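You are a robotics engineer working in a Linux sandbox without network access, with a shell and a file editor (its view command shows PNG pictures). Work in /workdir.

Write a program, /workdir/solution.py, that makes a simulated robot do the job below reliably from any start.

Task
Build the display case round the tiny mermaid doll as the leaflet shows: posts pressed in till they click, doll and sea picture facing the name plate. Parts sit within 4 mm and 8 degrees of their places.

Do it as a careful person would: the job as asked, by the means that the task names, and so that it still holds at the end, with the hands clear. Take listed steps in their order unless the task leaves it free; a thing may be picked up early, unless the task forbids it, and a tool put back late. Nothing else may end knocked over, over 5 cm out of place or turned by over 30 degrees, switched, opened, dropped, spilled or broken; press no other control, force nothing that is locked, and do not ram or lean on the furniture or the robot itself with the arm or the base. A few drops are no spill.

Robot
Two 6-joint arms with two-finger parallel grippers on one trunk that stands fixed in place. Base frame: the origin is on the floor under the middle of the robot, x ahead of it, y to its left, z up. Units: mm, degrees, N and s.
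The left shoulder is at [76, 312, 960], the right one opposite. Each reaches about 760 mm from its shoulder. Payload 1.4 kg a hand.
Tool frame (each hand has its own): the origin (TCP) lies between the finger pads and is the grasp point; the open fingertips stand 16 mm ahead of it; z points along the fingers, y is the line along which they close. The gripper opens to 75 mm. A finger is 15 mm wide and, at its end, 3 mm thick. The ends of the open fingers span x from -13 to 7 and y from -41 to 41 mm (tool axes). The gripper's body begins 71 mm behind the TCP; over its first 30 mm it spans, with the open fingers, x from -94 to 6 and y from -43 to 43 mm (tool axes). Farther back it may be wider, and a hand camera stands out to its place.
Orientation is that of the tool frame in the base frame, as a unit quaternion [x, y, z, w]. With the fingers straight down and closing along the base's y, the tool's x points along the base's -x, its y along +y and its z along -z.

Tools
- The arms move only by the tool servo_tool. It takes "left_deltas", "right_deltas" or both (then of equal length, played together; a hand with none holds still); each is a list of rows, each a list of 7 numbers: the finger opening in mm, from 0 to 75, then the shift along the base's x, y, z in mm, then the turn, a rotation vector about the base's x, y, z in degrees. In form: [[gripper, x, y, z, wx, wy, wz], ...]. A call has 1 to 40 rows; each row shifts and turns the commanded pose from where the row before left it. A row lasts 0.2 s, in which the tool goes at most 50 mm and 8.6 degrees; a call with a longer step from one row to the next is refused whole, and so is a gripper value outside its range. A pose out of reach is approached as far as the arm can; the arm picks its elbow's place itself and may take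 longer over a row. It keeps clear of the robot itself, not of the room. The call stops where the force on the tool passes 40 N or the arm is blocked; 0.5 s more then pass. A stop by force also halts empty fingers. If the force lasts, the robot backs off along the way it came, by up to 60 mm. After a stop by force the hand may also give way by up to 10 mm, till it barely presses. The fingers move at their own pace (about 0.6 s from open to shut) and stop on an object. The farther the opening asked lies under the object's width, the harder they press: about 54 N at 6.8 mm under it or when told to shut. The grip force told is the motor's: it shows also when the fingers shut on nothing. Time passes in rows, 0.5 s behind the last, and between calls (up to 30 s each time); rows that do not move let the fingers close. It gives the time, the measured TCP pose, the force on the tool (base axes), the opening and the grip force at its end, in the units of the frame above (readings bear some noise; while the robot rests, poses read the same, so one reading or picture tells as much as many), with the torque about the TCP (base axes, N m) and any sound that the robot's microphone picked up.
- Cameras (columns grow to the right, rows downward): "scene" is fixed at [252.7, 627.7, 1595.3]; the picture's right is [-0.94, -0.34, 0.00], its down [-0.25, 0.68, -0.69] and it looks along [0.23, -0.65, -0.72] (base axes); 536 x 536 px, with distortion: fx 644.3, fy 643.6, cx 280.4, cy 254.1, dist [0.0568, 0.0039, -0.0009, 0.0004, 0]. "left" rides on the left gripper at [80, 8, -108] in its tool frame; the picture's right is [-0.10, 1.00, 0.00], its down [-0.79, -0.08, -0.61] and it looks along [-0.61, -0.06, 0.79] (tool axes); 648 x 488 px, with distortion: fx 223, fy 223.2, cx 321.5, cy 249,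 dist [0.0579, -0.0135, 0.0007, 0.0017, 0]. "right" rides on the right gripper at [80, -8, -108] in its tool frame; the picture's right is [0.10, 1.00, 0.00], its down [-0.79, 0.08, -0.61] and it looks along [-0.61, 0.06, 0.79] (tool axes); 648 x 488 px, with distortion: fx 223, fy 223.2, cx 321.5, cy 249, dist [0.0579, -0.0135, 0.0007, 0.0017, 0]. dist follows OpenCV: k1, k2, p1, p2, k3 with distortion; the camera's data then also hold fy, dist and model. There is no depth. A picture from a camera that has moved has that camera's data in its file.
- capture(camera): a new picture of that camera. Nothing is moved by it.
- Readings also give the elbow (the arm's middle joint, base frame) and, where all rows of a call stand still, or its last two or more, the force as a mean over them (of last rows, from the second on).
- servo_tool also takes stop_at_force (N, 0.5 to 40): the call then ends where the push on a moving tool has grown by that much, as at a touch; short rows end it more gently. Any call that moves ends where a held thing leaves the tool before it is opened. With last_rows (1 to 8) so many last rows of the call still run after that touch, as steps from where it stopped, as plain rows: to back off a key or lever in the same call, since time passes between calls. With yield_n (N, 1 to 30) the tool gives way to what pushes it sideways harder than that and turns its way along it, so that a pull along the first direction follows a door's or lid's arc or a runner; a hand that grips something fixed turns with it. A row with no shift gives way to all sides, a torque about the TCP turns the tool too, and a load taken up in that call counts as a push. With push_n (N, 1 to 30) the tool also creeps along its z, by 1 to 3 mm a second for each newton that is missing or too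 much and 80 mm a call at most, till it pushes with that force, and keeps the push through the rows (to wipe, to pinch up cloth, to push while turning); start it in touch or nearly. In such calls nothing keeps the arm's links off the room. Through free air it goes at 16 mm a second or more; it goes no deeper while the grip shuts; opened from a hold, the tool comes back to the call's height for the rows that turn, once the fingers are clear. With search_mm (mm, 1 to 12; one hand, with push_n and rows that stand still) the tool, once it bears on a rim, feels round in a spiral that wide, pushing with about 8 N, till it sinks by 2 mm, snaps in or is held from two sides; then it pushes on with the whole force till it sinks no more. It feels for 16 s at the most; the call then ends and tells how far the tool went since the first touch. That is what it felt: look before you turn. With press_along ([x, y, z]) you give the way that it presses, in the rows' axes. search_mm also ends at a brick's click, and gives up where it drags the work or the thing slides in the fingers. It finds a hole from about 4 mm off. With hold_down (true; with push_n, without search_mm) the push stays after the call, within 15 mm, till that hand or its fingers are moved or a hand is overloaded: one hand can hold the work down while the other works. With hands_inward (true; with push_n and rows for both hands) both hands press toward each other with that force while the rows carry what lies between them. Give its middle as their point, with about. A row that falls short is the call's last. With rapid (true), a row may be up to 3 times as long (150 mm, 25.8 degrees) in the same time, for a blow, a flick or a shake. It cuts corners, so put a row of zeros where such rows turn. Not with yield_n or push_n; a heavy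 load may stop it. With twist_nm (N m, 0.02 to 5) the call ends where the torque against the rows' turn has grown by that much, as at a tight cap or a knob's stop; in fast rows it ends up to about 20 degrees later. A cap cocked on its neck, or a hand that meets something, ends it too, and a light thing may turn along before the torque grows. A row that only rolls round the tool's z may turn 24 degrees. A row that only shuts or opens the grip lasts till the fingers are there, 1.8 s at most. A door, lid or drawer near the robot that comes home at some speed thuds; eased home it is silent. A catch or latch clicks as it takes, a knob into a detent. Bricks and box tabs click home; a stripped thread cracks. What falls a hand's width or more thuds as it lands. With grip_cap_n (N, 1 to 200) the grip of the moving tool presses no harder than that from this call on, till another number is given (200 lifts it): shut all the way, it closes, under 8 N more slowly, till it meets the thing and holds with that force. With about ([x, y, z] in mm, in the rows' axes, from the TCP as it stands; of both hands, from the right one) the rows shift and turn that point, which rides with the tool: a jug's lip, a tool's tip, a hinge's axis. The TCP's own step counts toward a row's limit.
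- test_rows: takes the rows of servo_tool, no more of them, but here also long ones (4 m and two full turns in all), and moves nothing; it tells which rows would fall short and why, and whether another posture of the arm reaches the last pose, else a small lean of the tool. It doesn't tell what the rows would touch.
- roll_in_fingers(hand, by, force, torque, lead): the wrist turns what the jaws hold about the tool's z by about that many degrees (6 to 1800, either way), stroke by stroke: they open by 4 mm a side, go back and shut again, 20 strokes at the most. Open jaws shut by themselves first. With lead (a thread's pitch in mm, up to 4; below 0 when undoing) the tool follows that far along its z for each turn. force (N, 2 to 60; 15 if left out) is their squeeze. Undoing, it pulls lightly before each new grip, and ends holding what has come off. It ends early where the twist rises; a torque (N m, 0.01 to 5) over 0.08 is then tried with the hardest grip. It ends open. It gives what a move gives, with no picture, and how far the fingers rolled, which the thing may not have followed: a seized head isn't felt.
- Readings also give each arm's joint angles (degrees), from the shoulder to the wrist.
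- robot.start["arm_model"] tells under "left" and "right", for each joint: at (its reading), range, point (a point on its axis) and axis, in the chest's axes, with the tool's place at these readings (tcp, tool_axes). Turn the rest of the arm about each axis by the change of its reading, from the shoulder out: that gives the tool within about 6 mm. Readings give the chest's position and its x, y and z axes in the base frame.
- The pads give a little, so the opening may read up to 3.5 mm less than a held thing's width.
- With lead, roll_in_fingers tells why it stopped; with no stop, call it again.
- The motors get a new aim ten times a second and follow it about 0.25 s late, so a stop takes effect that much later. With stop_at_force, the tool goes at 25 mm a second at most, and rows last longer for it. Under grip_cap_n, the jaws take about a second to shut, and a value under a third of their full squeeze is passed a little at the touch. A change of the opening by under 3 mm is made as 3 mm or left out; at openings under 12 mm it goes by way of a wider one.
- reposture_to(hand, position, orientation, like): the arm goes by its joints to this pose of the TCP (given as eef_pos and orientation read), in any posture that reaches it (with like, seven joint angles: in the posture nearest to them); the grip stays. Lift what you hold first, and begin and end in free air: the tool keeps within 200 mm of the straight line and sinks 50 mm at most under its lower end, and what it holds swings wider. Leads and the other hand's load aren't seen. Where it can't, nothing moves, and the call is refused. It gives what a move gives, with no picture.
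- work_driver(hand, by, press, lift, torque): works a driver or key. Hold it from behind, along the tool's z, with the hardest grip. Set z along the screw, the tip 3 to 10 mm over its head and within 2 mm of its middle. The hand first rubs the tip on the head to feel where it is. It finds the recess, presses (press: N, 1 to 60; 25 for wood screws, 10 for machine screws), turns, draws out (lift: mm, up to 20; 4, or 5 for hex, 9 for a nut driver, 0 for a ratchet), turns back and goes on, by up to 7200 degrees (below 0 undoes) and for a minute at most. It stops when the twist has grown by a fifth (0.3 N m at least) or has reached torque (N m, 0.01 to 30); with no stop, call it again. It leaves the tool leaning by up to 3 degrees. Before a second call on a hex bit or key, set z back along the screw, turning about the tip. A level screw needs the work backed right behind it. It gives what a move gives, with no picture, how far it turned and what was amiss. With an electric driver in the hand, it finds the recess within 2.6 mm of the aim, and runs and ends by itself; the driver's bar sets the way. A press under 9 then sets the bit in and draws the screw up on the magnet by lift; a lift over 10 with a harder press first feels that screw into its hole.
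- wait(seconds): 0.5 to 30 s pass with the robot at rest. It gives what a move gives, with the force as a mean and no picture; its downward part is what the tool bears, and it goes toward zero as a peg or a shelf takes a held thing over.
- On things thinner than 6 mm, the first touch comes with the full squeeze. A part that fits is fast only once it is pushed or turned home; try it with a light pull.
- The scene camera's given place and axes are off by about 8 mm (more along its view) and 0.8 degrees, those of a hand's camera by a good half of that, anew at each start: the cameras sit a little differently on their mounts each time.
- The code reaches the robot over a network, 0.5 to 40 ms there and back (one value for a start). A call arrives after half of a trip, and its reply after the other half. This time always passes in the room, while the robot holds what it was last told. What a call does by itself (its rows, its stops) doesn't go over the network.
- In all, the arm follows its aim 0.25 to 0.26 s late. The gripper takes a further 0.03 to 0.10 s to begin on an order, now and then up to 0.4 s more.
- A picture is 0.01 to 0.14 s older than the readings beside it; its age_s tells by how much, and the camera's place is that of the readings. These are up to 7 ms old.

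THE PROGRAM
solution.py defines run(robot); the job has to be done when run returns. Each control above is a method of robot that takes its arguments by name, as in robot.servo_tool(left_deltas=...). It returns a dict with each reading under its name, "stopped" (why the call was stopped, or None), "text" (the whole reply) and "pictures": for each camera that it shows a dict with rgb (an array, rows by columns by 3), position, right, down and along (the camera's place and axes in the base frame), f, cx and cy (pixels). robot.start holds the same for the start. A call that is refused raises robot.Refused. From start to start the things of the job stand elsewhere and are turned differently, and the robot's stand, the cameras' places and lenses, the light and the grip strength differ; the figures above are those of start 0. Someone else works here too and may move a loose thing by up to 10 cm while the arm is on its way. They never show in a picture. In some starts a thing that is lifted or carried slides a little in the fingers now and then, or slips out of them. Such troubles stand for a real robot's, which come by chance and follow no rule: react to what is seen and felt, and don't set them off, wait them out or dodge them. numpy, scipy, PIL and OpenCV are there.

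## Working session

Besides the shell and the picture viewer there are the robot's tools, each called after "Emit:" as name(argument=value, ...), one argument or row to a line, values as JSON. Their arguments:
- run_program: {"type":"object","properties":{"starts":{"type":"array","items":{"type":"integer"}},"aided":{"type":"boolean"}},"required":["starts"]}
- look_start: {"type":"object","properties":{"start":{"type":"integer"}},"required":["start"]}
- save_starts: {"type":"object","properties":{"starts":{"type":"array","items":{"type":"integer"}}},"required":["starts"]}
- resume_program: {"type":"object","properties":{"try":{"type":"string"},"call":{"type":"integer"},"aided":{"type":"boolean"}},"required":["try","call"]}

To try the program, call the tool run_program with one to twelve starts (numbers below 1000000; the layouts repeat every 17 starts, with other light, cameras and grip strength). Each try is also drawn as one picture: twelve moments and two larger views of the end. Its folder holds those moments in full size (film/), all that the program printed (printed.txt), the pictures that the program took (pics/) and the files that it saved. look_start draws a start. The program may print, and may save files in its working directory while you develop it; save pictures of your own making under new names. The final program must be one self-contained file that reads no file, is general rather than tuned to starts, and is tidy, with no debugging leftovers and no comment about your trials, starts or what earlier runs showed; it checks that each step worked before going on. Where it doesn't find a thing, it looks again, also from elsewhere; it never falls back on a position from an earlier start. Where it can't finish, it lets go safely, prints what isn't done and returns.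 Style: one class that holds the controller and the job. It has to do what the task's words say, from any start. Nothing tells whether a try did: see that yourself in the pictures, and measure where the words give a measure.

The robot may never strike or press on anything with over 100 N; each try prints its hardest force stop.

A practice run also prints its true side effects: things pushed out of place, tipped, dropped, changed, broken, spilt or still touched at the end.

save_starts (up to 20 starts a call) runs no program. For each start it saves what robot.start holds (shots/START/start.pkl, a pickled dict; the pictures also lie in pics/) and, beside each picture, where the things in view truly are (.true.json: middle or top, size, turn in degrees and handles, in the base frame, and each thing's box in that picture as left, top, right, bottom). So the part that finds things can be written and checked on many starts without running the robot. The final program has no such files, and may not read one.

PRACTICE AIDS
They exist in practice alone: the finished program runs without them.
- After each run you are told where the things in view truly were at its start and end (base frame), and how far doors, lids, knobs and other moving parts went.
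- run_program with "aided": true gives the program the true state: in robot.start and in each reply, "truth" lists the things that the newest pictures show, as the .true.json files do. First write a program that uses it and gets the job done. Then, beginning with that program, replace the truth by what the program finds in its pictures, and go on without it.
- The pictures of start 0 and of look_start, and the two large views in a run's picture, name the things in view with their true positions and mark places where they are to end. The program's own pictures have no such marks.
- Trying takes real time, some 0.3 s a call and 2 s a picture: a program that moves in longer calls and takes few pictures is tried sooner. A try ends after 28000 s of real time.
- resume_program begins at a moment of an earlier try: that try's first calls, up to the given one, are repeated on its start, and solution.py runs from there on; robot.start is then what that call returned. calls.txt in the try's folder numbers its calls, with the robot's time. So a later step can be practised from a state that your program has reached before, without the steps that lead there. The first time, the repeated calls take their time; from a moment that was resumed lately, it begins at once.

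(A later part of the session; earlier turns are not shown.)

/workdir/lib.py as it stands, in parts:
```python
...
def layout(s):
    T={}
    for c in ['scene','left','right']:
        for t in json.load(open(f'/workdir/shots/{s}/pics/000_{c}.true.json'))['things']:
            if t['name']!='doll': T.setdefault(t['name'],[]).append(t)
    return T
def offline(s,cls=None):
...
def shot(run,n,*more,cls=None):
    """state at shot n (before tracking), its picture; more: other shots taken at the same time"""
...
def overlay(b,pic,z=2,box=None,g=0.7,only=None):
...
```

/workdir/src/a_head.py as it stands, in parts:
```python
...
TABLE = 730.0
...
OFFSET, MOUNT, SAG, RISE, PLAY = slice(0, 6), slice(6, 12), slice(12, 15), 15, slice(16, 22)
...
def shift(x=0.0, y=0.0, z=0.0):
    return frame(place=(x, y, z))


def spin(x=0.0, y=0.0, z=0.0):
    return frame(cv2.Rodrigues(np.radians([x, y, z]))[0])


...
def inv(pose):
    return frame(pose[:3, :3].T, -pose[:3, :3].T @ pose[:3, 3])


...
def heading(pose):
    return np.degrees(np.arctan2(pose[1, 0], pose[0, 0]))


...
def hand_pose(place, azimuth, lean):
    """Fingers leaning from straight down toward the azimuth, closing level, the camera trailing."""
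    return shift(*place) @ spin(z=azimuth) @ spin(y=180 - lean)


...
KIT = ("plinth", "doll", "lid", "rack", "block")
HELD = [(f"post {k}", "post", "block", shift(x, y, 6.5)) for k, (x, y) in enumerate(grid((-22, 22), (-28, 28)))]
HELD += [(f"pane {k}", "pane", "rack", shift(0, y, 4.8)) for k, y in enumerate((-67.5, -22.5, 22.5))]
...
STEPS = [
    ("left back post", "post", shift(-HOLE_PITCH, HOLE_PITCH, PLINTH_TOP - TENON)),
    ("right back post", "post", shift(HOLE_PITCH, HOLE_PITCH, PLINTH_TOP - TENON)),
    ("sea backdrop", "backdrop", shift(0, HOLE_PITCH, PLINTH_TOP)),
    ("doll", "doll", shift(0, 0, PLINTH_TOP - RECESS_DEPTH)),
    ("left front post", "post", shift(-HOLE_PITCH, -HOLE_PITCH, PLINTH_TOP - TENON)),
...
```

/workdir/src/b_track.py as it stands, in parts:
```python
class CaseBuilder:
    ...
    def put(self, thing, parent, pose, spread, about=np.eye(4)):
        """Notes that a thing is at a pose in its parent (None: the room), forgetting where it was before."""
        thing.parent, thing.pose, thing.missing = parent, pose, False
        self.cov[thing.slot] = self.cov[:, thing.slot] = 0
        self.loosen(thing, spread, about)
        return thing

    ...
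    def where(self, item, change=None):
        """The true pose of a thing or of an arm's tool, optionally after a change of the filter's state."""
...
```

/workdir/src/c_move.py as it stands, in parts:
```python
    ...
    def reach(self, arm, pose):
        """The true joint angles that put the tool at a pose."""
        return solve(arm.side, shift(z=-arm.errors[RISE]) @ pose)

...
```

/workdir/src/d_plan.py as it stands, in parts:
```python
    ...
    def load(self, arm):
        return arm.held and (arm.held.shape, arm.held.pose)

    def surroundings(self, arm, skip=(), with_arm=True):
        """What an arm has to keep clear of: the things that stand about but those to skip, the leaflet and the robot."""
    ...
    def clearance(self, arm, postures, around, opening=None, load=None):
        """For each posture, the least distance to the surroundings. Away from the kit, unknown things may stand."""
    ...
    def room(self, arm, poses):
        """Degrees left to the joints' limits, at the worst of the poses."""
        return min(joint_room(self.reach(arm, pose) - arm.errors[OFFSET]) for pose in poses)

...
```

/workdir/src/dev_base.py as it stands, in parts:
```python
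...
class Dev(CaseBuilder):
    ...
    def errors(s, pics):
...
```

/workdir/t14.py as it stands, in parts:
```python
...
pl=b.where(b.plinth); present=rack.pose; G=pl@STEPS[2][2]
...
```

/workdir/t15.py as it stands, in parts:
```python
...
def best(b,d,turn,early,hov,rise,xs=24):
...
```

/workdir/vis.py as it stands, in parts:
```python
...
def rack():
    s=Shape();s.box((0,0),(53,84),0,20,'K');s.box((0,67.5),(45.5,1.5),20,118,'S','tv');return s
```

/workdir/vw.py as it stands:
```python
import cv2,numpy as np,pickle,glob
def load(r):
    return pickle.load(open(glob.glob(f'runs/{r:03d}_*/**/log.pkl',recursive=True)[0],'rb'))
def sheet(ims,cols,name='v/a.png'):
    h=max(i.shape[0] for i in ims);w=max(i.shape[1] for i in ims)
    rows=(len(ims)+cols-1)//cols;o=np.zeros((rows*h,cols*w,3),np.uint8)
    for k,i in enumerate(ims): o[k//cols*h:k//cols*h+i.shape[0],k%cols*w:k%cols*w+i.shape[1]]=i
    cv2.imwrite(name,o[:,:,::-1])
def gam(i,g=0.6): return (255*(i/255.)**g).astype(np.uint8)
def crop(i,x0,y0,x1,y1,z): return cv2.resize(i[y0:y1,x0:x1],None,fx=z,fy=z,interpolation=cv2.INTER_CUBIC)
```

```bash
cd /workdir && cat lg.sh && cat lib.py && cat ov.py && cat ed.py && cat clean.sh && ./lg.sh 021_start22 230 | head -150
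```

```text
#!/bin/bash
# lg.sh RUN : condensed log
for d in runs/$1*; do echo "## $d"; grep -v '^  track\|^   #\|^route\|^viewpoint\|^CHECK' $d/log.txt | cut -c1-${2:-170}; done
import zlib,glob,pickle,os,sys,json,time
exec(''.join(open(f).read() for f in sorted(glob.glob('/workdir/src/[a-y]_*.py'))))
np.set_printoptions(precision=2, suppress=True, linewidth=200)
from vw import sheet,crop,gam
def rundir(r):
    return r if isinstance(r,str) and os.path.isdir(r) else sorted(glob.glob(f'/workdir/runs/{r}*' if isinstance(r,str) else f'/workdir/runs/{r:03d}_*'))[0]
def layout(s):
    T={}
    for c in ['scene','left','right']:
        for t in json.load(open(f'/workdir/shots/{s}/pics/000_{c}.true.json'))['things']:
            if t['name']!='doll': T.setdefault(t['name'],[]).append(t)
    return T
def offline(s,cls=None):
    st=pickle.load(open(f'/workdir/shots/{s}/start.pkl','rb')); b=(cls or CaseBuilder)(Record(start=st)); T=layout(s)
    P=lambda t: shift(*t['centre'][:2],TABLE)@spin(z=t['yaw']); g=lambda n:P(T[n][0]); k=b.kit
    for n,p in dict(plinth=g('case plinth'),lid=g('case lid'),doll=g('tiny mermaid doll'),block=g('post block') if 'post block' in T else g('case plinth')@shift(134,50),rack=g('sea backdrop')@shift(0,-67.5)).items():
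        b.stand(k[n],p,.3); k[n].home=p
    for t in k.values(): t.front_known=True
    for a in b.arms:
        a.calibrated=True; pic=picture(st['pictures'][a.name]); pic.arm=a; b.mask_hand(pic); a.view=pic
    return b
def gripinfo(g):
    z=g[:3,2]; az=np.degrees(np.arctan2(-g[0,1],g[1,1]))
    return f"az{az:.0f} ln{np.degrees(np.arctan2(z[0]*np.cos(np.radians(az))+z[1]*np.sin(np.radians(az)),-z[2])):.0f} x{g[0,3]:.0f} z{g[2,3]:.0f}"
def rawshot(run,n):
    d=open(f'{run}/shot{n:03d}.pkl','rb').read(); st,p=pickle.loads(d if d[0]==0x80 else zlib.decompress(d))
    if 'rgb' not in p: p['rgb']=cv2.imdecode(p.pop('png'),1)
    return st,p
def revive(p):
    pic=Record(**p); pic.soft=cv2.GaussianBlur(16*np.sqrt(pic.rgb.astype(np.float32)+4),(0,0),.5); pic.maps={}; pic.claimed=0*pic.masked
    return pic
def shot(run,n,*more,cls=None):
    """state at shot n (before tracking), its picture; more: other shots taken at the same time"""
    run=rundir(run); st,p=rawshot(run,n); b=(cls or CaseBuilder).__new__(cls or CaseBuilder); b.__dict__.update(st)
    for a in b.arms: a.trail=getattr(a,'trail',np.zeros(6))
    for t in b.kit.values(): t.shape=SHAPES[t.kind]; t.tally=getattr(t,'tally',np.zeros((2,2)))
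    pics=[revive(p)]
    for m in more:
        q=revive(rawshot(run,m)[1]); q.arm=b.arms[q.arm.side>0]; pics.append(q)
    return (b,*pics)
def overlay(b,pic,z=2,box=None,g=0.7,only=None):
    im=cv2.resize(gam(pic.rgb,g),None,fx=z,fy=z,interpolation=cv2.INTER_CUBIC)
    for tg in b.targets(pic,b.known()):
        if only is not None and tg.thing.name not in only: continue
        P=tg.pose_of(None); px=project(pic,carry(P,tg.edges[:,:3])); _,pl,st=edge_peaks(pic,P,tg.edges,1,tg.tinted)
        for p,ok in zip(px,((np.abs(pl)<.8)*trust(st)).max(1)>.25):
            cv2.circle(im,tuple(((p+.5)*z).astype(int)),1,(0,255,0) if ok else (255,0,0),-1)
    if box: im=im[box[1]*z:box[3]*z,box[0]*z:box[2]*z]
    return im
def devclass():
    src=open('/workdir/src/dev_base.py').read().replace("JLOG = open('joints.txt', 'w')","JLOG = open('/dev/null','w')").replace("LOG = open('log.txt', 'w')","LOG = sys.stdout"); exec(src,globals()); return Dev
def ck(run,name,cls=None):
    b=(cls or CaseBuilder).__new__(cls or CaseBuilder); b.__dict__.update(pickle.load(open(f'{rundir(run)}/ck_{name}.pkl','rb')))
    for t in b.kit.values(): t.shape=SHAPES[t.kind]
    for a in b.arms: a.trail=getattr(a,'trail',np.zeros(6))
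    return b
# ov.py RUN n [m] : track and overlay
from lib import *
r=sys.argv[1]; ns=[int(a) for a in sys.argv[2:]]
b,*pics=shot(r,*ns[::-1])
if not os.environ.get('NT'): [b.track(p) for p in pics]
print({t.name:' '.join(f'{m:.0f}/{n:.0f}' for n,m in t.tally) for t in b.kit.values() if t.tally.any()})
z=int(os.environ.get('Z',2)); box=eval(os.environ.get('BOX','None'))
sheet([overlay(b,p,z,box) for p in pics[::-1]],1 if not box else 2)
def sub(f,a,b,n=1):
    f=f if '/' in f or f.endswith('.py') else [g for g in __import__('glob').glob('src/'+f+'*')][0]
    s=open(f).read(); assert s.count(a)>=1,(f,a); assert n!=1 or s.count(a)==1,('several',f,a); open(f,'w').write(s.replace(a,b))
def block(f,start,end,new):
    """replace from the line that starts with `start` up to (not including) `end`"""
    f=f if '/' in f else [g for g in __import__('glob').glob('src/'+f+'*')][0]
    s=open(f).read(); i=s.index(start); j=s.index(end,i+1) if end else len(s); open(f,'w').write(s[:i]+new+s[j:])
#!/bin/bash
rm -rf /workdir/runs/*/pics; df -h /workdir | tail -1
## runs/021_start22
search((pic3),plinth) -> ([467.2  38.6 730. ]y-6,0.78) cpu0 
try_out(plinth,[467.2  38.6 730. ]y-6,(pic3),8) -> True cpu0 
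search((pic4),plinth,[434.7  17.5 730. ]y-10,90) -> ([401.7  45.6 730. ]y-17,0.82) cpu0 
search((pic6),plinth,[416.2  30.6 730. ]y-97,90) -> ([413.6  34.  730. ]y-102,0.89) cpu0 
search((pic8),plinth,[419.6  22.5 730. ]y-97,90) -> ([423.7  11.1 730. ]y-96,0.73) cpu0 
search((pic3,pic4,pic5,pic6,pic7,pic8),doll) -> ([585.6 111.1 730. ]y-156,0.74) cpu7 
close_look(doll) -> left cpu0 
search((pic9),doll,[585.6 111.1 730. ]y-156,35) -> ([574.9  81.5 730. ]y-161,0.66) cpu1 
try_out(doll,[574.9  81.5 730. ]y-161,(pic9)) -> False cpu0 
search((pic3,pic4,pic5,pic6,pic7,pic8,pic9),lid) -> ([595.  -90.4 730. ]y-8,0.80) cpu2 
close_look(lid) -> right cpu0 
search((pic3,pic4,pic5,pic6,pic7,pic8,pic9,pic10),lid,[595.  -90.4 730. ]y-8,35) -> ([608.4 -99.9 730. ]y-7,0.84) cpu2 
try_out(lid,[608.4 -99.9 730. ]y-7,(pic10)) -> True cpu0 
search((pic3,pic4,pic5,pic6,pic7,pic8,pic9,pic10),rack) -> ([460.  163.2 730. ]y-99,0.67) cpu5 
close_look(rack) -> left cpu1 
search(<list>,rack,[460.  163.2 730. ]y-99,35) -> ([465.2 160.1 730. ]y-99,0.77) cpu6 
try_out(rack,[465.2 160.1 730. ]y-99,(pic11)) -> True cpu0 
search(<list>,block) -> ([ 470.4 -117.6  730. ]y-92,0.67) cpu5 
close_look(block) -> right cpu0 
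search(<list>,block,[ 470.4 -117.6  730. ]y-92,35) -> ([ 465.  -104.3  730. ]y-92,0.60) cpu6 
try_out(block,[ 465.  -104.3  730. ]y-92,(pic12)) -> True cpu0 
search((pic3,pic4,pic5,pic6,pic7,pic8,pic13),doll) -> ([594.6  97.  730. ]y-160,0.68) cpu7 
close_look(doll) -> right cpu0 
search((pic14),doll,[594.6  97.  730. ]y-160,35) -> ([585.1  98.1 730. ]y-128,0.65) cpu0 
try_out(doll,[585.1  98.1 730. ]y-128,(pic14)) -> False cpu0 
search((pic4,pic5,pic6,pic7,pic8,pic13,pic15),doll) -> ([596.   89.7 730. ]y-161,0.63) cpu7 
close_look(doll) -> right cpu0 
search((pic16),doll,[596.   89.7 730. ]y-161,35) -> ([590.2  92.2 730. ]y-134,0.63) cpu1 
try_out(doll,[590.2  92.2 730. ]y-134,(pic16)) -> False cpu0 
search((pic5,pic6,pic7,pic8,pic13,pic15,pic17),doll) -> ([595.   87.3 730. ]y-162,0.71) cpu6 
close_look(doll) -> left cpu0 
search((pic18),doll,[595.   87.3 730. ]y-162,35) -> ([623.2  91.6 730. ]y171,0.68) cpu0 
try_out(doll,[623.2  91.6 730. ]y171,(pic18)) -> True cpu0 
===== left back post 118.0
choose((post 0,post 1,post 2,post 3),plinth,[-50.  50.  11.]y0) -> [post 0 left az-0 ln35 x0 z108 rooms [22. 38.] clear 18 worth -4.7] cpu0 
all_in_place(post 0) -> True cpu0 
TEXT heard: thud 
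pick() -> False cpu1 astray [ -27.7 -149.7   -4.5    0.1   -0.1  -85.1]
bring() -> False cpu1 astray [ -27.7 -149.7   -4.5    0.1   -0.1  -85.1]
choose((post 0,post 1,post 2,post 3),plinth,[-50.  50.  11.]y0) -> [post 0 left az-0 ln35 x0 z108 rooms [22. 38.] clear 18 worth -4.7] cpu0 
all_in_place(post 0) -> True cpu0 
pick() -> False cpu1 astray [ -27.5 -150.8   -4.5    0.1   -0.1  -84.5]
bring() -> False cpu1 astray [ -27.5 -150.8   -4.5    0.1   -0.1  -84.5]
choose((post 0,post 1,post 2,post 3),plinth,[-50.  50.  11.]y0) -> [post 0 left az-0 ln35 x0 z108 rooms [22. 37.] clear 18 worth -4.7] cpu0 
all_in_place(post 0) -> True cpu0 
pick() -> False cpu1 astray [ -28.3 -149.3   -4.5    0.1   -0.1  -85.1]
bring() -> False cpu1 astray [ -28.3 -149.3   -4.5    0.1   -0.1  -85.1]
choose((post 0,post 1,post 2,post 3),plinth,[-50.  50.  11.]y0) -> [post 2 right az180 ln35 x0 z108 rooms [43. 21.] clear 17 worth -5.0] cpu0 
all_in_place(post 2) -> True cpu1 
pick() -> True cpu1 astray [193.5 -24.   -4.5   0.2   0.    5.9]
lift() -> True cpu1 astray [193.3 -23.1 151.3  -0.7   0.2   5.5]
all_in_place(plinth) -> True cpu0 
align() -> None cpu2 astray [-0.8  0.4 10.2  0.2  0.3  0. ]
seat_post() -> False cpu0 astray [-0.9  0.4 10.4  0.2  0.3  0. ]
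all_in_place(plinth) -> True cpu0 
align() -> None cpu1 astray [-0.   0.1 10.2  0.1  0.1 -0. ]
TEXT heard: snap 
seat_post() -> True cpu0 astray [-0.5 -0.7  0.4  0.2  0.4  0. ]
place(g,20) -> True cpu4 astray [-0.5 -0.7  0.4  0.2  0.4  0. ]
seen_in_place() -> True cpu0 astray [-0.2  0.3  0.   0.1  0.1  0.1]
bring() -> True cpu7 astray [-0.2  0.3  0.   0.1  0.1  0.1]
===== right back post 240.2
choose((post 0,post 1,post 3),plinth,[50. 50. 11.]y0) -> [post 0 right az90 ln25 x0 z108 rooms [42. 30.] clear 20 worth -3.0] cpu0 
all_in_place(post 0) -> True cpu0 
pick() -> False cpu1 astray [-27.5 -49.4  -4.5   0.1  -0.1 -85.2]
bring() -> False cpu1 astray [-27.5 -49.4  -4.5   0.1  -0.1 -85.2]
choose((post 0,post 1,post 3),plinth,[50. 50. 11.]y0) -> [post 0 right az90 ln25 x0 z108 rooms [42. 30.] clear 20 worth -3.0] cpu0 
all_in_place(post 0) -> True cpu0 
pick() -> False cpu1 astray [-27.8 -49.4  -4.5   0.1  -0.1 -85.1]
bring() -> False cpu1 astray [-27.8 -49.4  -4.5   0.1  -0.1 -85.1]
choose((post 0,post 1,post 3),plinth,[50. 50. 11.]y0) -> [post 0 right az90 ln25 x0 z108 rooms [42. 30.] clear 20 worth -3.0] cpu0 
all_in_place(post 0) -> True cpu0 
pick() -> False cpu1 astray [-27.9 -49.3  -4.5   0.1  -0.1 -85.2]
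bring() -> False cpu1 astray [-27.9 -49.3  -4.5   0.1  -0.1 -85.2]
choose((post 0,post 1,post 3),plinth,[50. 50. 11.]y0) -> [post 0 right az90 ln25 x0 z108 rooms [42. 30.] clear 19 worth -3.0] cpu0 
all_in_place(post 0) -> True cpu0 
pick() -> False cpu1 astray [-27.9 -49.3  -4.5   0.1  -0.1 -85.2]
bring() -> False cpu1 astray [-27.9 -49.3  -4.5   0.1  -0.1 -85.2]
choose((post 0,post 1,post 3),plinth,[50. 50. 11.]y0) -> [post 0 right az90 ln25 x0 z108 rooms [42. 30.] clear 19 worth -3.0] cpu0 
all_in_place(post 0) -> True cpu0 
pick() -> False cpu1 astray [-27.9 -49.3  -4.5   0.1  -0.1 -85.2]
bring() -> False cpu1 astray [-27.9 -49.3  -4.5   0.1  -0.1 -85.2]
choose((post 0,post 1,post 3),plinth,[50. 50. 11.]y0) -> [post 0 right az90 ln25 x0 z108 rooms [42. 30.] clear 19 worth -3.0] cpu0 
all_in_place(post 0) -> True cpu0 
pick() -> False cpu1 astray [-27.8 -49.3  -4.5   0.1  -0.1 -85.2]
bring() -> False cpu1 astray [-27.8 -49.3  -4.5   0.1  -0.1 -85.2]
choose((post 0,post 1,post 3),plinth,[50. 50. 11.]y0) -> [post 0 right az90 ln25 x0 z108 rooms [42. 30.] clear 19 worth -3.0] cpu0 
all_in_place(post 0) -> True cpu0 
pick() -> False cpu1 astray [-27.9 -49.3  -4.5   0.1  -0.1 -85.1]
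bring() -> False cpu1 astray [-27.9 -49.3  -4.5   0.1  -0.1 -85.1]
choose((post 0,post 1,post 3),plinth,[50. 50. 11.]y0) -> [post 0 right az90 ln25 x0 z108 rooms [42. 30.] clear 19 worth -3.0] cpu0 
all_in_place(post 0) -> True cpu0 
pick() -> False cpu1 astray [-27.8 -49.4  -4.5   0.1  -0.1 -85.1]
bring() -> False cpu1 astray [-27.8 -49.4  -4.5   0.1  -0.1 -85.1]
END 319.3 1
VERDICT FAIL right back post[44.  27.7 -4. ]y5t0 sea backdrop[-150.8   32.4  -17.5]y0t0 doll[-99.5 161.4 -16.5]y-71t0 left front post[ 0.6 99.9  0. ]y1t0 right front post[ 44.  127.7  -4. ]y5t0 left pane[ -7.7 100.7 -17.5]y-90t0 r
```

View /workdir/runs/021_start22/film.png

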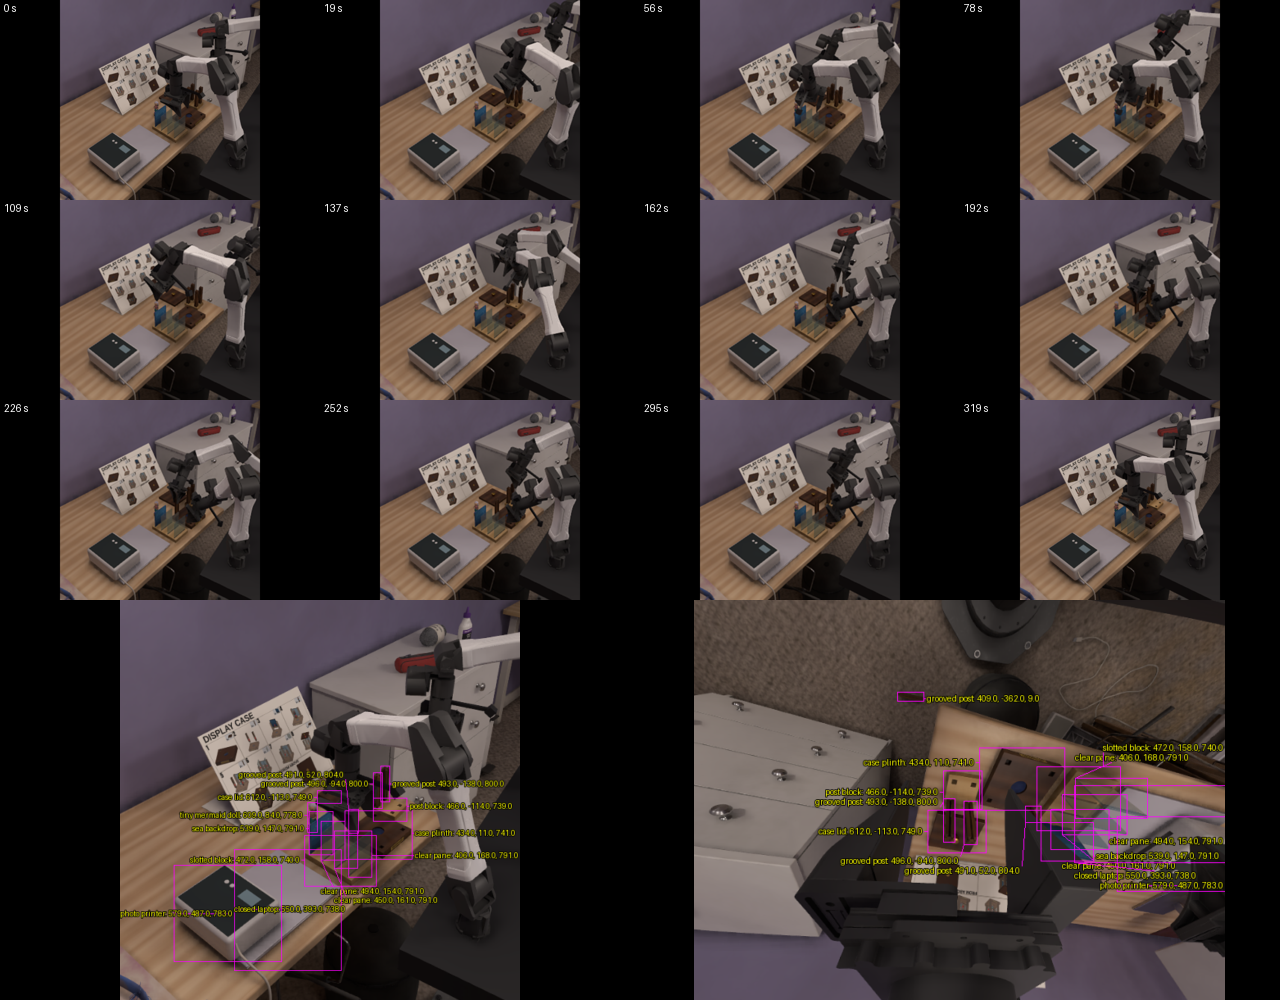

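```bash
cd /workdir && grep -n "" runs/021_start22/log.txt | sed -n '/===== left back/,/bring() -> False/p' | cut -c1-260 | head -60; grep -n "track" runs/021_start22/log.txt | head -30 | cut -c1-250
```

```text
104:===== left back post 118.0
105:choose((post 0,post 1,post 2,post 3),plinth,[-50.  50.  11.]y0) -> [post 0 left az-0 ln35 x0 z108 rooms [22. 38.] clear 18 worth -4.7] cpu0 
106:viewpoint(right,<(4, 3)>,<dict>,((<(6, 127, 3)>,<(127,)>)),[0.16 0.99 0.  ],post 0) -> (0.00,[ 593.7 -174.1  889. ]y-100) cpu0 
107:route(right,[  2.6   58.1   46.88  59.42  39.73 -70.04]) -> <(20, 6)> cpu0 
108:   #36 t=124.2 r n=22 p=[ 592.1 -174.4  892. ] lag=[ 1.   2.2 -6.7  0.8  0.4  0.7] F=[-14.9   1.4  -1. ] w=75.0
109:route(left,[ 41.37  47.7   53.99  55.27  62.9  -47.03]) -> <(12, 6)> cpu0 
110:   #37 t=128.8 l n=19 p=[428.  -88.5 907.9] lag=[-3.  -1.5 -6.3  0.3  1.1 -1.2] F=[-6.8  6.3 -1.6] w=33.8
111:  track l19 lid:36 block:30 post0:31 post1:27 post3:7  OFF doll[15.  7.  0.]y-2t0
112:  track r20 plinth:88 doll:70 lid:93 rack:96 block:81 post0:90 post1:94 post2:96 post3:87 pane0:62 pane1:50 pane2:57 backdrop:80 LOOSE:doll[16  4  0  0  0  7] 
113:all_in_place(post 0) -> True cpu0 
114:   #40 t=131.6 l n=9 p=[ 437.5 -103.5  871.6] lag=[-14.3  16.3 -39.7   4.5   4.5   0.3] F=[ 0.7 -0.8  7.3] w=33.8
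115:  track l21 lid:41 block:23 post0:19 post1:24 post2:36 post3:15  OFF post 0[-6.  7. -2.]y-0t10
116:   #42 t=132.6 l n=1 p=[ 438.  -104.   871.5] lag=[-15.2  17.1 -39.3   4.7   4.7   0.3] F=[ 0.1 -0.5  6.5] w=34.0
117:   #43 t=135.2 l n=10 p=[ 438.  -103.9  924.6] lag=[ 1.2  0.7  5.3  0.  -0.2  0.2] F=[-6.   5.6 -3.2] w=33.8
118:TEXT heard: thud 
119:pick() -> False cpu1 astray [ -27.7 -149.7   -4.5    0.1   -0.1  -85.1]
120:bring() -> False cpu1 astray [ -27.7 -149.7   -4.5    0.1   -0.1  -85.1]
4:  track r3 plinth:90 
9:  track l4 plinth:55 
12:  track r5 plinth:97 
16:  track l6 plinth:47 
19:  track r7 plinth:73 LOOSE:plinth[2 0 0 0 0 1] LOOSE:plinth[8 4 0 0 0 1] 
23:  track l8 plinth:70 
30:  track l9 plinth:53 
32:  track l9 doll:45  OFF doll[-21. -16.   0.]y8t0
40:  track r10 plinth:92 LOOSE:plinth[-1 -2  0  0  0 -1] 
42:  track r10 lid:75 
50:  track l11 plinth:53 lid:74 LOOSE:all 
52:  track l11 rack:89 pane0:80 pane1:89 pane2:71 backdrop:62 LOOSE:all  OFF rack[ 20. -14.  -0.]y-0t0 pane 0[ 19. -13.   0.]y-0t0 pane 1[ 20. -14.   0.]y-0t0 pane 2[ 20. -14.   0.]y-0t0 backdrop[ 19. -15.   0.]y-0t0
60:  track r12 plinth:94 lid:74 rack:70 pane1:0 pane2:6 backdrop:5 LOOSE:rack[-13   0   0   0   0   1]  OFF rack[22. -3. -0.]y0t0 pane 1[22. -3.  0.]y0t0 pane 2[22. -2.  0.]y0t0 backdrop[22. -2.  0.]y1t0
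62:  track r12 block:80 post0:69 post1:72 post2:96 post3:79  OFF rack[21. -3. -0.]y0t0 pane 1[21. -3.  0.]y0t0 pane 2[21. -2.  0.]y0t0 backdrop[21. -2.  0.]y0t0
66:  track r13 plinth:100 lid:96 rack:71 block:58 post0:78 post1:68 post2:100 post3:96 pane0:0 pane1:74 pane2:84 backdrop:54 
73:  track r14 plinth:86 rack:89 pane0:41 pane1:46 pane2:53 backdrop:86 
75:  track r14 doll:52  OFF doll[-9.  3.  0.]y42t0
79:  track l15 plinth:90 lid:99 rack:81 block:96 post1:87 pane1:80 pane2:72 backdrop:86 
86:  track r16 plinth:82 rack:93 pane0:42 pane1:51 pane2:54 backdrop:94 
88:  track r16 doll:54  OFF doll[-8.  4.  0.]y36t0
92:  track r17 plinth:96 lid:75 rack:96 block:87 post0:62 post1:53 post2:63 post3:87 pane0:84 pane1:78 pane2:65 backdrop:90 
99:  track l18 lid:24 rack:20 pane2:0 backdrop:22 
101:  track l18 doll:80 LOOSE:doll[10 -1  0  0  0 16]  OFF doll[15.  7.  0.]y-2t0
111:  track l19 lid:36 block:30 post0:31 post1:27 post3:7  OFF doll[15.  7.  0.]y-2t0
112:  track r20 plinth:88 doll:70 lid:93 rack:96 block:81 post0:90 post1:94 post2:96 post3:87 pane0:62 pane1:50 pane2:57 backdrop:80 LOOSE:doll[16  4  0  0  0  7] 
115:  track l21 lid:41 block:23 post0:19 post1:24 post2:36 post3:15  OFF post 0[-6.  7. -2.]y-0t10
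125:  track l22 lid:41 block:28 post0:20 post1:34 post2:71 post3:5  OFF post 0[ 8. 44. -1.]y-3t0
126:  track r23 plinth:87 doll:72 lid:100 rack:94 block:86 post0:7 post1:93 post2:85 post3:89 pane0:66 pane1:54 pane2:58 backdrop:78  OFF doll[0. 0. 1.]y6t0 post 0[ 4. 43. -1.]y-1t0
130:  track l24 plinth:46 lid:90 block:49 post0:22 post1:41 post2:29 post3:3 LOOSE:lid[13  0  0  0  0  0]  OFF doll[0. 0. 1.]y6t0 lid[14. -2.  1.]y-0t0 post 0[ 4. 43. -1.]y-1t0
139:  track l25 lid:86 block:84 post0:14 post1:81 post3:99  OFF doll[0. 0. 1.]y6t0 lid[12. -1.  1.]y-1t0 block[12. -1.  0.]y-0t0 post 0[-45.   3.  -1.]y-1t0 post 1[12. -1. -0.]y0t0 post 3[11. -1. -0.]y-0t0
```

```bash
cd /workdir && cat vw.py && cat > t20.py <<'E'
from lib import *
run=sys.argv[1]; ims=[]
for n in map(int,sys.argv[2:]):
    b,p=shot(run,n+1)  # state after tracking shot n
    _,p=shot(run,n); b0,_=shot(run,n)
    p.arm=b.arms[p.arm.side>0]
    for a,a0 in zip(b.arms,b0.arms): a.joints,a.loads,a.trail=a0.joints,a0.loads,a0.trail
    print(n,p.arm.name,p.arm.errors[:16].round(1))
    ims.append(overlay(b,p,1))
sheet(ims,2)
E
python3 t20.py 021_start22 4 6 8 9 11 18
```

```text
import cv2,numpy as np,pickle,glob
def load(r):
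    return pickle.load(open(glob.glob(f'runs/{r:03d}_*/**/log.pkl',recursive=True)[0],'rb'))
def sheet(ims,cols,name='v/a.png'):
    h=max(i.shape[0] for i in ims);w=max(i.shape[1] for i in ims)
    rows=(len(ims)+cols-1)//cols;o=np.zeros((rows*h,cols*w,3),np.uint8)
    for k,i in enumerate(ims): o[k//cols*h:k//cols*h+i.shape[0],k%cols*w:k%cols*w+i.shape[1]]=i
    cv2.imwrite(name,o[:,:,::-1])
def gam(i,g=0.6): return (255*(i/255.)**g).astype(np.uint8)
def crop(i,x0,y0,x1,y1,z): return cv2.resize(i[y0:y1,x0:x1],None,fx=z,fy=z,interpolation=cv2.INTER_CUBIC)
4 left [-1.2  1.8  0.7 -0.6 -1.7  2.2  3.2 -0.9  9.9 -0.   0.1 -0.2  0.1  0.3  0.8 -2.5]
6 left [-0.5  2.1  0.6 -1.  -1.8  2.9  3.1 -0.9  9.9 -0.   0.1 -0.2  0.1  0.3  0.8 -3. ]
8 left [-0.9  2.5  0.2 -1.1 -1.9  2.2  3.5 -0.7  9.9  0.1  0.  -0.2  0.1  0.3  0.9 -2. ]
9 left [-0.9  2.5  0.2 -1.1 -1.9  2.2  3.5 -0.7  9.9  0.1  0.  -0.2  0.1  0.3  0.9 -2. ]
11 left [-0.4 -1.   0.2 -0.9 -2.1  2.3  3.2 -0.6  9.8  0.1  0.1 -0.2  0.   0.3  0.9 -2. ]
18 left [ -1.9  -2.9   0.6   0.6  -2.9   0.4   4.7  -0.3  10.    0.3  -0.5  -0.2   0.1   0.3   0.9 -10.7]
```

View /workdir/v/a.png

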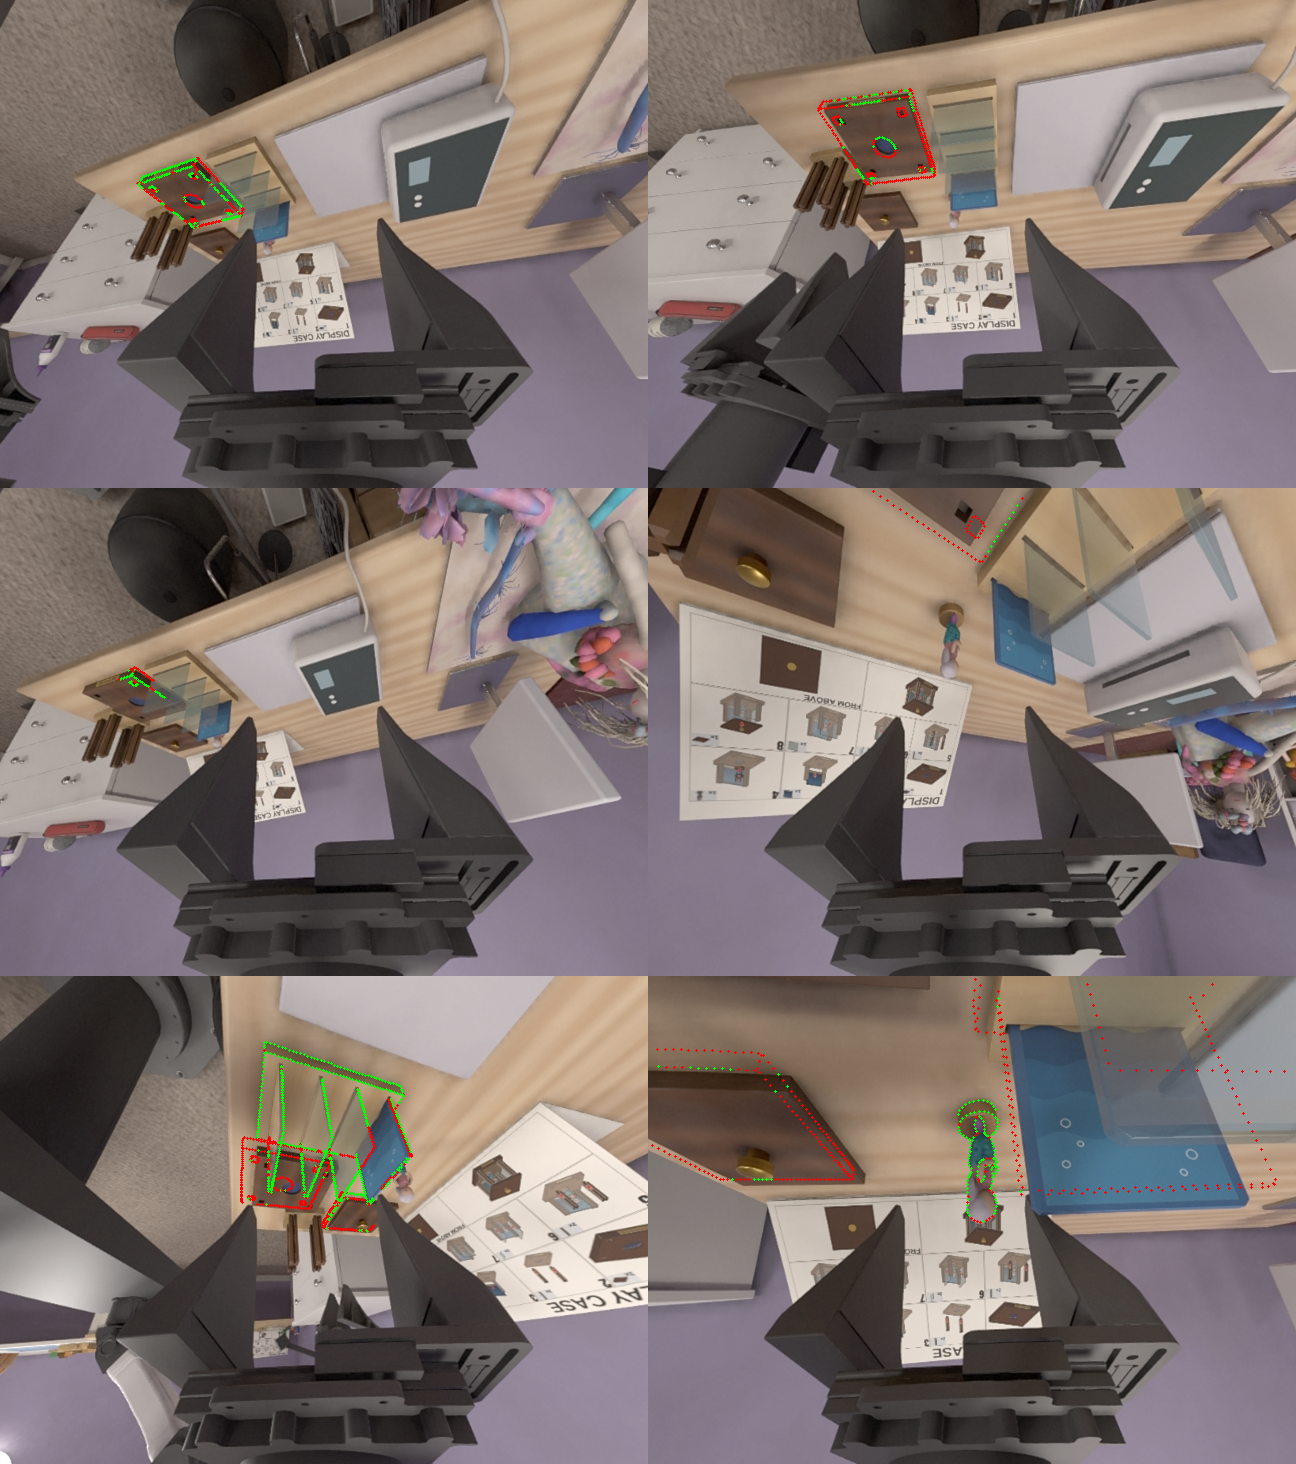

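```bash
cd /workdir && ./clean.sh && cat t14.py | head -40 && python3 - <<'E'
from lib import *
st=pickle.load(open('shots/0/start.pkl','rb'))
for j in st['arm_model']['left']['joints'] if 'joints' in st['arm_model']['left'] else [st['arm_model']['left']]: print(j)
for s in range(17):
    T=layout(s); P=lambda t: shift(*t['centre'][:2],TABLE)@spin(z=t['yaw']); pl=P(T['case plinth'][0])
    out=f"{s:2d} plinth {pl[:2,3]} {heading(pl):.0f} |"
    for n in ['sea backdrop','photo printer','closed laptop','tiny mermaid doll']:
        if n in T: t=T[n][0]; q=inv(pl)@P(t); out+=f" {n.split()[-1]} {q[:2,3].round()} y{heading(q):.0f}"+(f" {t.get('size')}" if s==0 else '')
    print(out)
E
```

```text
/dev/vda        252G  4.7G   77G   6% /
from lib import *
b=ck('020_start18','sea_backdrop'); rack=b.kit['rack']; bd=b.kit['backdrop']
pl=b.where(b.plinth); present=rack.pose; G=pl@STEPS[2][2]
for d in (60,):
  rack.pose=shift(*-d*(pl)[:3,1])@present
  for arm in b.arms:
    for az in (0,180):
      for ln in range(-50,66,10):
        best=None
        for x,dp in product((-12,0,12),(8,15,30,45)):
            g=hand_pose((x,0,113-dp),az,ln); S=b.where(bd)
            poses=[S@g,shift(z=dp+26)@S@g,G@g,G@shift(z=129)@g]
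            J=np.array([b.reach(arm,p)-arm.errors[OFFSET] for p in poses]); R=np.minimum((J-JOINT_LOW)*[1,1,.5,1,1,1],JOINT_HIGH-J)
            cl=[b.clearance(arm,[b.reach(arm,shift(z=z)@e@g) for z in (0,15,dp+26)],b.surroundings(arm,['backdrop'],False),20).min() for e in (S,G)]
            sc=min(R.min(),*cl)
            if best is None or sc>best[0]: best=(sc,x,dp,[f'j{r.argmin()+1}:{r.min():.0f}' for r in R],np.round(cl))
        if best[0]>-15: print(d,arm.name,az,ln,best[1:])
{'at': [-35.71, 23.6, 0.0, 82.55, 73.08, 90.18, -35.21], 'range': [[-148.0, 173.0], [-88.0, 118.0], [0.0, 0.0], [2.0, 175.0], [-88.0, 88.0], [2.0, 178.0], [-118.0, 118.0]], 'point': [[60.0, 300.0, -40.9], [76.3, 311.7, 0.0], [76.3, 311.7, 0.0], [162.1, 373.3, 241.9], [366.7, 520.5, 231.4], [399.6, 544.1, 158.0], [367.8, 521.4, 122.1]], 'axis': [[0.0, 0.0, -1.0], [-0.5837, 0.8119, 0.0], [0.0, 0.0, 0.0], [-0.5837, 0.8119, 0.0], [-0.5837, 0.8119, 0.0], [0.8119, 0.5837, 0.0135], [-0.0091, -0.0104, 0.9999]], 'slides': [False, False, False, False, False, False, False], 'tcp': [325.0, 522.4, -9.3], 'tool_axes': [[-0.9999, -0.0089, -0.0092], [-0.0089, 0.9999, 0.0104], [0.0091, 0.0104, -0.9999]]}
 0 plinth [434.  11.] -99 | backdrop [-162.  105.] y2 [91.0, 3.0, 113.0] printer [-493.   69.] y90 [200.0, 160.0, 75.0] laptop [-395.   55.] y90 [230.0, 320.0, 16.0] doll [152. -57.] y32 [34.0, 34.0, 97.0]
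 1 plinth [434.  81.] -99 | backdrop [-149.  107.] y-11 printer [-493.   69.] y90 laptop [-396.   55.] y90 doll [128. -56.] y32
 2 plinth [399. 264.] -54 | backdrop [-159.  138.] y-4 printer [-494.   69.] y90 laptop [-395.   55.] y90 doll [127. -69.] y-43
 3 plinth [434. -60.] -99 | backdrop [-152.  142.] y-4 printer [-493.   69.] y90 laptop [-395.   55.] y90 doll [125. -61.] y-149
 4 plinth [434.  81.] -99 | backdrop [-157.  167.] y-4 laptop [-396.   55.] y90 doll [134. -51.] y30
 5 plinth [434.  11.] -99 | backdrop [-151.   82.] y-0 printer [-493.   69.] y90 laptop [-395.   55.] y90 doll [-99. 161.] y-71
 6 plinth [434. 152.] -99 | backdrop [-173.   99.] y13 laptop [-395.   55.] y90 doll [125. -52.] y36
 7 plinth [398. 117.] -99 | backdrop [-178.  136.] y9 printer [-493.   70.] y90 laptop [-395.   55.] y90 doll [138. -65.] y-49
 8 plinth [434.  81.] -99 | backdrop [-178.  145.] y6 printer [-493.   69.] y90 laptop [-396.   55.] y90 doll [126. -48.] y42
 9 plinth [399. 264.] -54 | backdrop [-173.   91.] y9 printer [-494.   69.] y90 laptop [-395.   55.] y90 doll [178. -50.] y108
10 plinth [434.  11.] -99 | backdrop [-179.  107.] y3 laptop [-395.   55.] y90 doll [158. -57.] y42
11 plinth [398. 117.] -99 | backdrop [-154.  163.] y5 printer [-493.   70.] y90 laptop [-395.   55.] y90 doll [127. -55.] y34
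12 plinth [434.  11.] -99 | backdrop [-165.  132.] y-7 printer [-493.   69.] y90 laptop [-395.   55.] y90 doll [135. -51.] y30
13 plinth [434. -60.] -99 | backdrop [-172.   83.] y2 printer [-493.   69.] y90 laptop [-395.   55.] y90 doll [121. -61.] y54
14 plinth [434.  81.] -99 | backdrop [-178.   84.] y2 printer [-493.   69.] y90 laptop [-396.   55.] y90 doll [134. -51.] y30
15 plinth [436.  80.] -101 | backdrop [-180.   97.] y7 laptop [-399.   39.] y92 doll [172. -58.] y-131
16 plinth [399. 264.] -54 | backdrop [-176.  133.] y10 printer [-494.   69.] y90 laptop [-395.   55.] y90 doll [131. -54.] y33
```

```bash
cd /workdir && cat > t21.py <<'E'
from lib import *
G=[(az,ln,x,dp) for az in (0,180) for ln in range(-50,90,5) for x in (0,8,-8,16,-16,24,-24,32,-32) for dp in (8,15,22,30,38,45)]
for s in map(int,sys.argv[2:]):
    b=offline(s); rack=b.kit['rack']; bd=b.kit['backdrop']; pl=b.where(b.plinth)
    for a in b.arms: a.errors[OFFSET][3]=float(sys.argv[1])
    for k in (0,1): b.put(b.kit[f'post {k}'],b.plinth,STEPS[k][2],[.1]*6).built=True
    present=rack.pose; GO=pl@STEPS[2][2]
    for d in (0,40,80):
        rack.pose=shift(*-d*pl[:3,1])@present; S=b.where(bd); out=''
        for arm in b.arms:
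            ar=b.surroundings(arm,['backdrop'],False); c=[]
            for az,ln,x,dp in G:
                g=hand_pose((x,0,113-dp),az,ln)
                r=b.room(arm,[S@g,shift(z=dp+24)@S@g])
                if r>1.5:
                    r2=b.room(arm,[GO@shift(z=125)@g,GO@shift(z=20)@g])
                    if r2>1.5: c.append((min(r,r2),az,ln,x,dp,g,r,r2))
            c.sort(key=lambda o:-o[0]); best={}
            for r,az,ln,x,dp,g,r1,r2 in c:
                if 0 in best: break
                if b.clearance(arm,[b.reach(arm,shift(z=z)@S@g) for z in (0,15,dp+24)],ar,20).min()<3: continue
                hs=(0,10,20,35,50); cl=b.clearance(arm,[b.reach(arm,shift(z=z)@GO@g) for z in hs],ar,20)
                for h,k in zip(hs,cl):
                    if k>3 and h not in best: best[h]=(r,az,ln,x,dp)
            out+=f' | {arm.name[0]} '+' '.join(f'{best[h][0]:.0f}' if h in best else '-' for h in (0,10,20,35,50))+' '+str(best.get(0,[0])[1:])+str(best.get(35,[0])[1:])
        print(s,d,out,flush=True)
E
(python3 t21.py -4 0 1 2 3 4 5 6 7 8 > o1.txt &  python3 t21.py -4 9 10 11 12 13 14 15 16 > o2.txt; wait); cat o1.txt o2.txt
```

```text
0 0  | l - 5 5 6 6 [](180, -40, 32, 8) | r - - - 15 18 [](180, 80, -32, 8)
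0 40  | l 16 16 17 18 18 (0, 45, 16, 38)(0, 55, 32, 15) | r - - 19 24 24 [](180, 60, 32, 8)
0 80  | l 22 22 22 23 24 (0, 55, 16, 30)(0, 60, 24, 22) | r 7 16 27 31 31 (180, 40, 24, 8)(180, 60, 32, 8)
1 0  | l - - - - - [][] | r 10 10 10 10 13 (180, 75, -16, 8)(180, 80, -24, 8)
1 40  | l 3 4 6 6 6 (0, 25, 8, 45)(180, -15, 24, 45) | r - - - 10 20 [](180, 55, 16, 8)
1 80  | l 7 8 9 11 11 (0, 30, 16, 45)(180, -25, 24, 45) | r 24 24 25 25 27 (180, 70, -16, 8)(180, 75, -24, 8)
2 0  | l 26 26 27 28 28 (0, 30, 16, 22)(0, 35, 32, 8) | r - - - - - [][]
2 40  | l 31 31 31 31 31 (0, 30, 16, 38)(0, 35, 32, 15) | r - - - - - [][]
2 80  | l 32 32 32 32 32 (0, 30, 16, 45)(0, 30, 16, 45) | r - - - - - [][]
3 0  | l - - - - - [][] | r 23 23 23 23 24 (180, 75, -16, 8)(180, 75, -16, 8)
3 40  | l - - - - - [][] | r 29 29 29 30 30 (180, 70, -16, 8)(180, 60, 32, 8)
3 80  | l 16 16 17 20 20 (0, 60, 16, 15)(0, 65, 32, 15) | r 24 25 28 31 34 (180, 45, 16, 8)(180, 55, 16, 8)
4 0  | l - - - - - [][] | r - - - - - [][]
4 40  | l - - - - - [][] | r - - - - - [][]
4 80  | l - 3 3 3 3 [](180, -15, 24, 38) | r - - - - 9 [][]
5 0  | l 10 11 11 12 12 (0, 45, 16, 15)(0, 50, 32, 8) | r 22 22 22 23 23 (180, 70, -16, 8)(180, 60, 32, 8)
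5 40  | l 19 19 19 20 21 (0, 50, 16, 38)(0, 60, 32, 8) | r 14 14 20 25 30 (180, 45, 16, 8)(180, 55, 16, 8)
5 80  | l 22 22 22 22 24 (0, 55, 8, 30)(0, 55, 16, 38) | r 35 35 35 36 36 (180, 70, -16, 8)(180, 60, 32, 8)
6 0  | l 4 6 6 6 7 (0, 30, 16, 38)(180, -20, 24, 38) | r - - - - - [][]
6 40  | l 8 9 9 10 12 (0, 35, 16, 45)(180, -25, 24, 45) | r - - - - - [][]
6 80  | l 9 9 9 10 12 (0, 40, 16, 45)(180, -25, 24, 45) | r - - - - - [][]
7 0  | l 5 5 5 6 6 (180, -20, 24, 8)(180, -20, 32, 8) | r - - - - - [][]
7 40  | l 14 14 15 16 16 (0, 30, 16, 45)(180, -25, 24, 38) | r - - - - - [][]
7 80  | l 18 18 18 19 20 (0, 40, 16, 45)(180, -45, 32, 15) | r - - - - - [][]
8 0  | l - - - - - [][] | r - - - - - [][]
8 40  | l 2 2 2 3 3 (180, -25, 24, 8)(180, -25, 32, 8) | r - - - - - [][]
8 80  | l 11 11 12 14 15 (0, 40, 16, 38)(180, -40, 32, 15) | r - - - - - [][]
9 0  | l 37 40 40 41 41 (0, 45, 16, 8)(0, 45, 32, 15) | r - - - - - [][]
9 40  | l 39 39 39 41 41 (0, 40, 16, 38)(0, 45, 32, 15) | r - - - - - [][]
9 80  | l 37 37 38 38 38 (0, 40, 8, 30)(0, 45, 24, 8) | r - - - - - [][]
10 0  | l - 2 2 4 4 [](180, -40, 32, 8) | r 8 15 15 15 15 (180, 75, -16, 8)(180, 80, -8, 8)
10 40  | l 15 15 15 16 17 (0, 45, 16, 30)(0, 55, 32, 8) | r - - - 19 23 [](180, 60, 32, 8)
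10 80  | l 20 20 20 22 22 (0, 55, 16, 22)(0, 60, 32, 15) | r - 8 19 27 30 [](180, 60, 32, 8)
11 0  | l - - - - - [][] | r - - - - - [][]
11 40  | l 9 10 10 10 10 (180, -20, 24, 15)(180, -25, 32, 8) | r - - - - - [][]
11 80  | l 15 15 15 18 18 (0, 30, 16, 45)(180, -25, 24, 45) | r - - - - - [][]
12 0  | l - - - - - [][] | r 14 19 19 19 19 (180, 75, -16, 8)(180, 80, -8, 8)
12 40  | l - - - - - [][] | r - - 19 24 27 [](180, 60, 32, 8)
12 80  | l 7 9 9 10 10 (0, 40, 16, 30)(180, -30, 24, 30) | r 11 14 27 31 32 (180, 45, 16, 8)(180, 60, 32, 8)
13 0  | l - 7 12 18 21 [](0, 60, 0, 15) | r 25 25 26 27 27 (180, 75, -16, 8)(180, 75, -32, 8)
13 40  | l 22 23 23 23 23 (0, 65, 0, 15)(0, 65, 16, 38) | r 18 23 28 31 34 (180, 40, 24, 8)(180, 55, 32, 8)
13 80  | l 22 23 23 23 23 (0, 65, 0, 15)(0, 65, 16, 38) | r 25 30 34 36 37 (180, 75, -16, 8)(180, 55, 32, 15)
14 0  | l 4 5 6 6 7 (0, 30, 16, 38)(180, -20, 24, 38) | r - - - - - [][]
14 40  | l 10 10 11 13 14 (0, 35, 16, 45)(180, -30, 24, 38) | r - - - 9 16 [](180, 60, 32, 8)
14 80  | l 13 13 13 16 18 (0, 40, 16, 45)(180, -45, 32, 15) | r 20 24 24 24 24 (180, 75, -16, 8)(180, 80, -8, 8)
15 0  | l - - - 2 2 [](180, -25, 32, 15) | r - - - - - [][]
15 40  | l 10 10 10 11 12 (0, 40, 16, 45)(180, -35, 24, 30) | r - - - - - [][]
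15 80  | l 12 13 13 15 17 (0, 50, 16, 38)(180, -50, 32, 8) | r - - - 12 18 [](180, 60, 32, 8)
16 0  | l 38 38 39 41 42 (0, 45, 16, 15)(0, 45, 32, 15) | r - - - - - [][]
16 40  | l 38 40 40 41 42 (0, 45, 16, 15)(0, 45, 32, 15) | r - - - - - [][]
16 80  | l 40 40 40 41 42 (0, 40, 16, 45)(0, 45, 32, 15) | r - - - - - [][]
```

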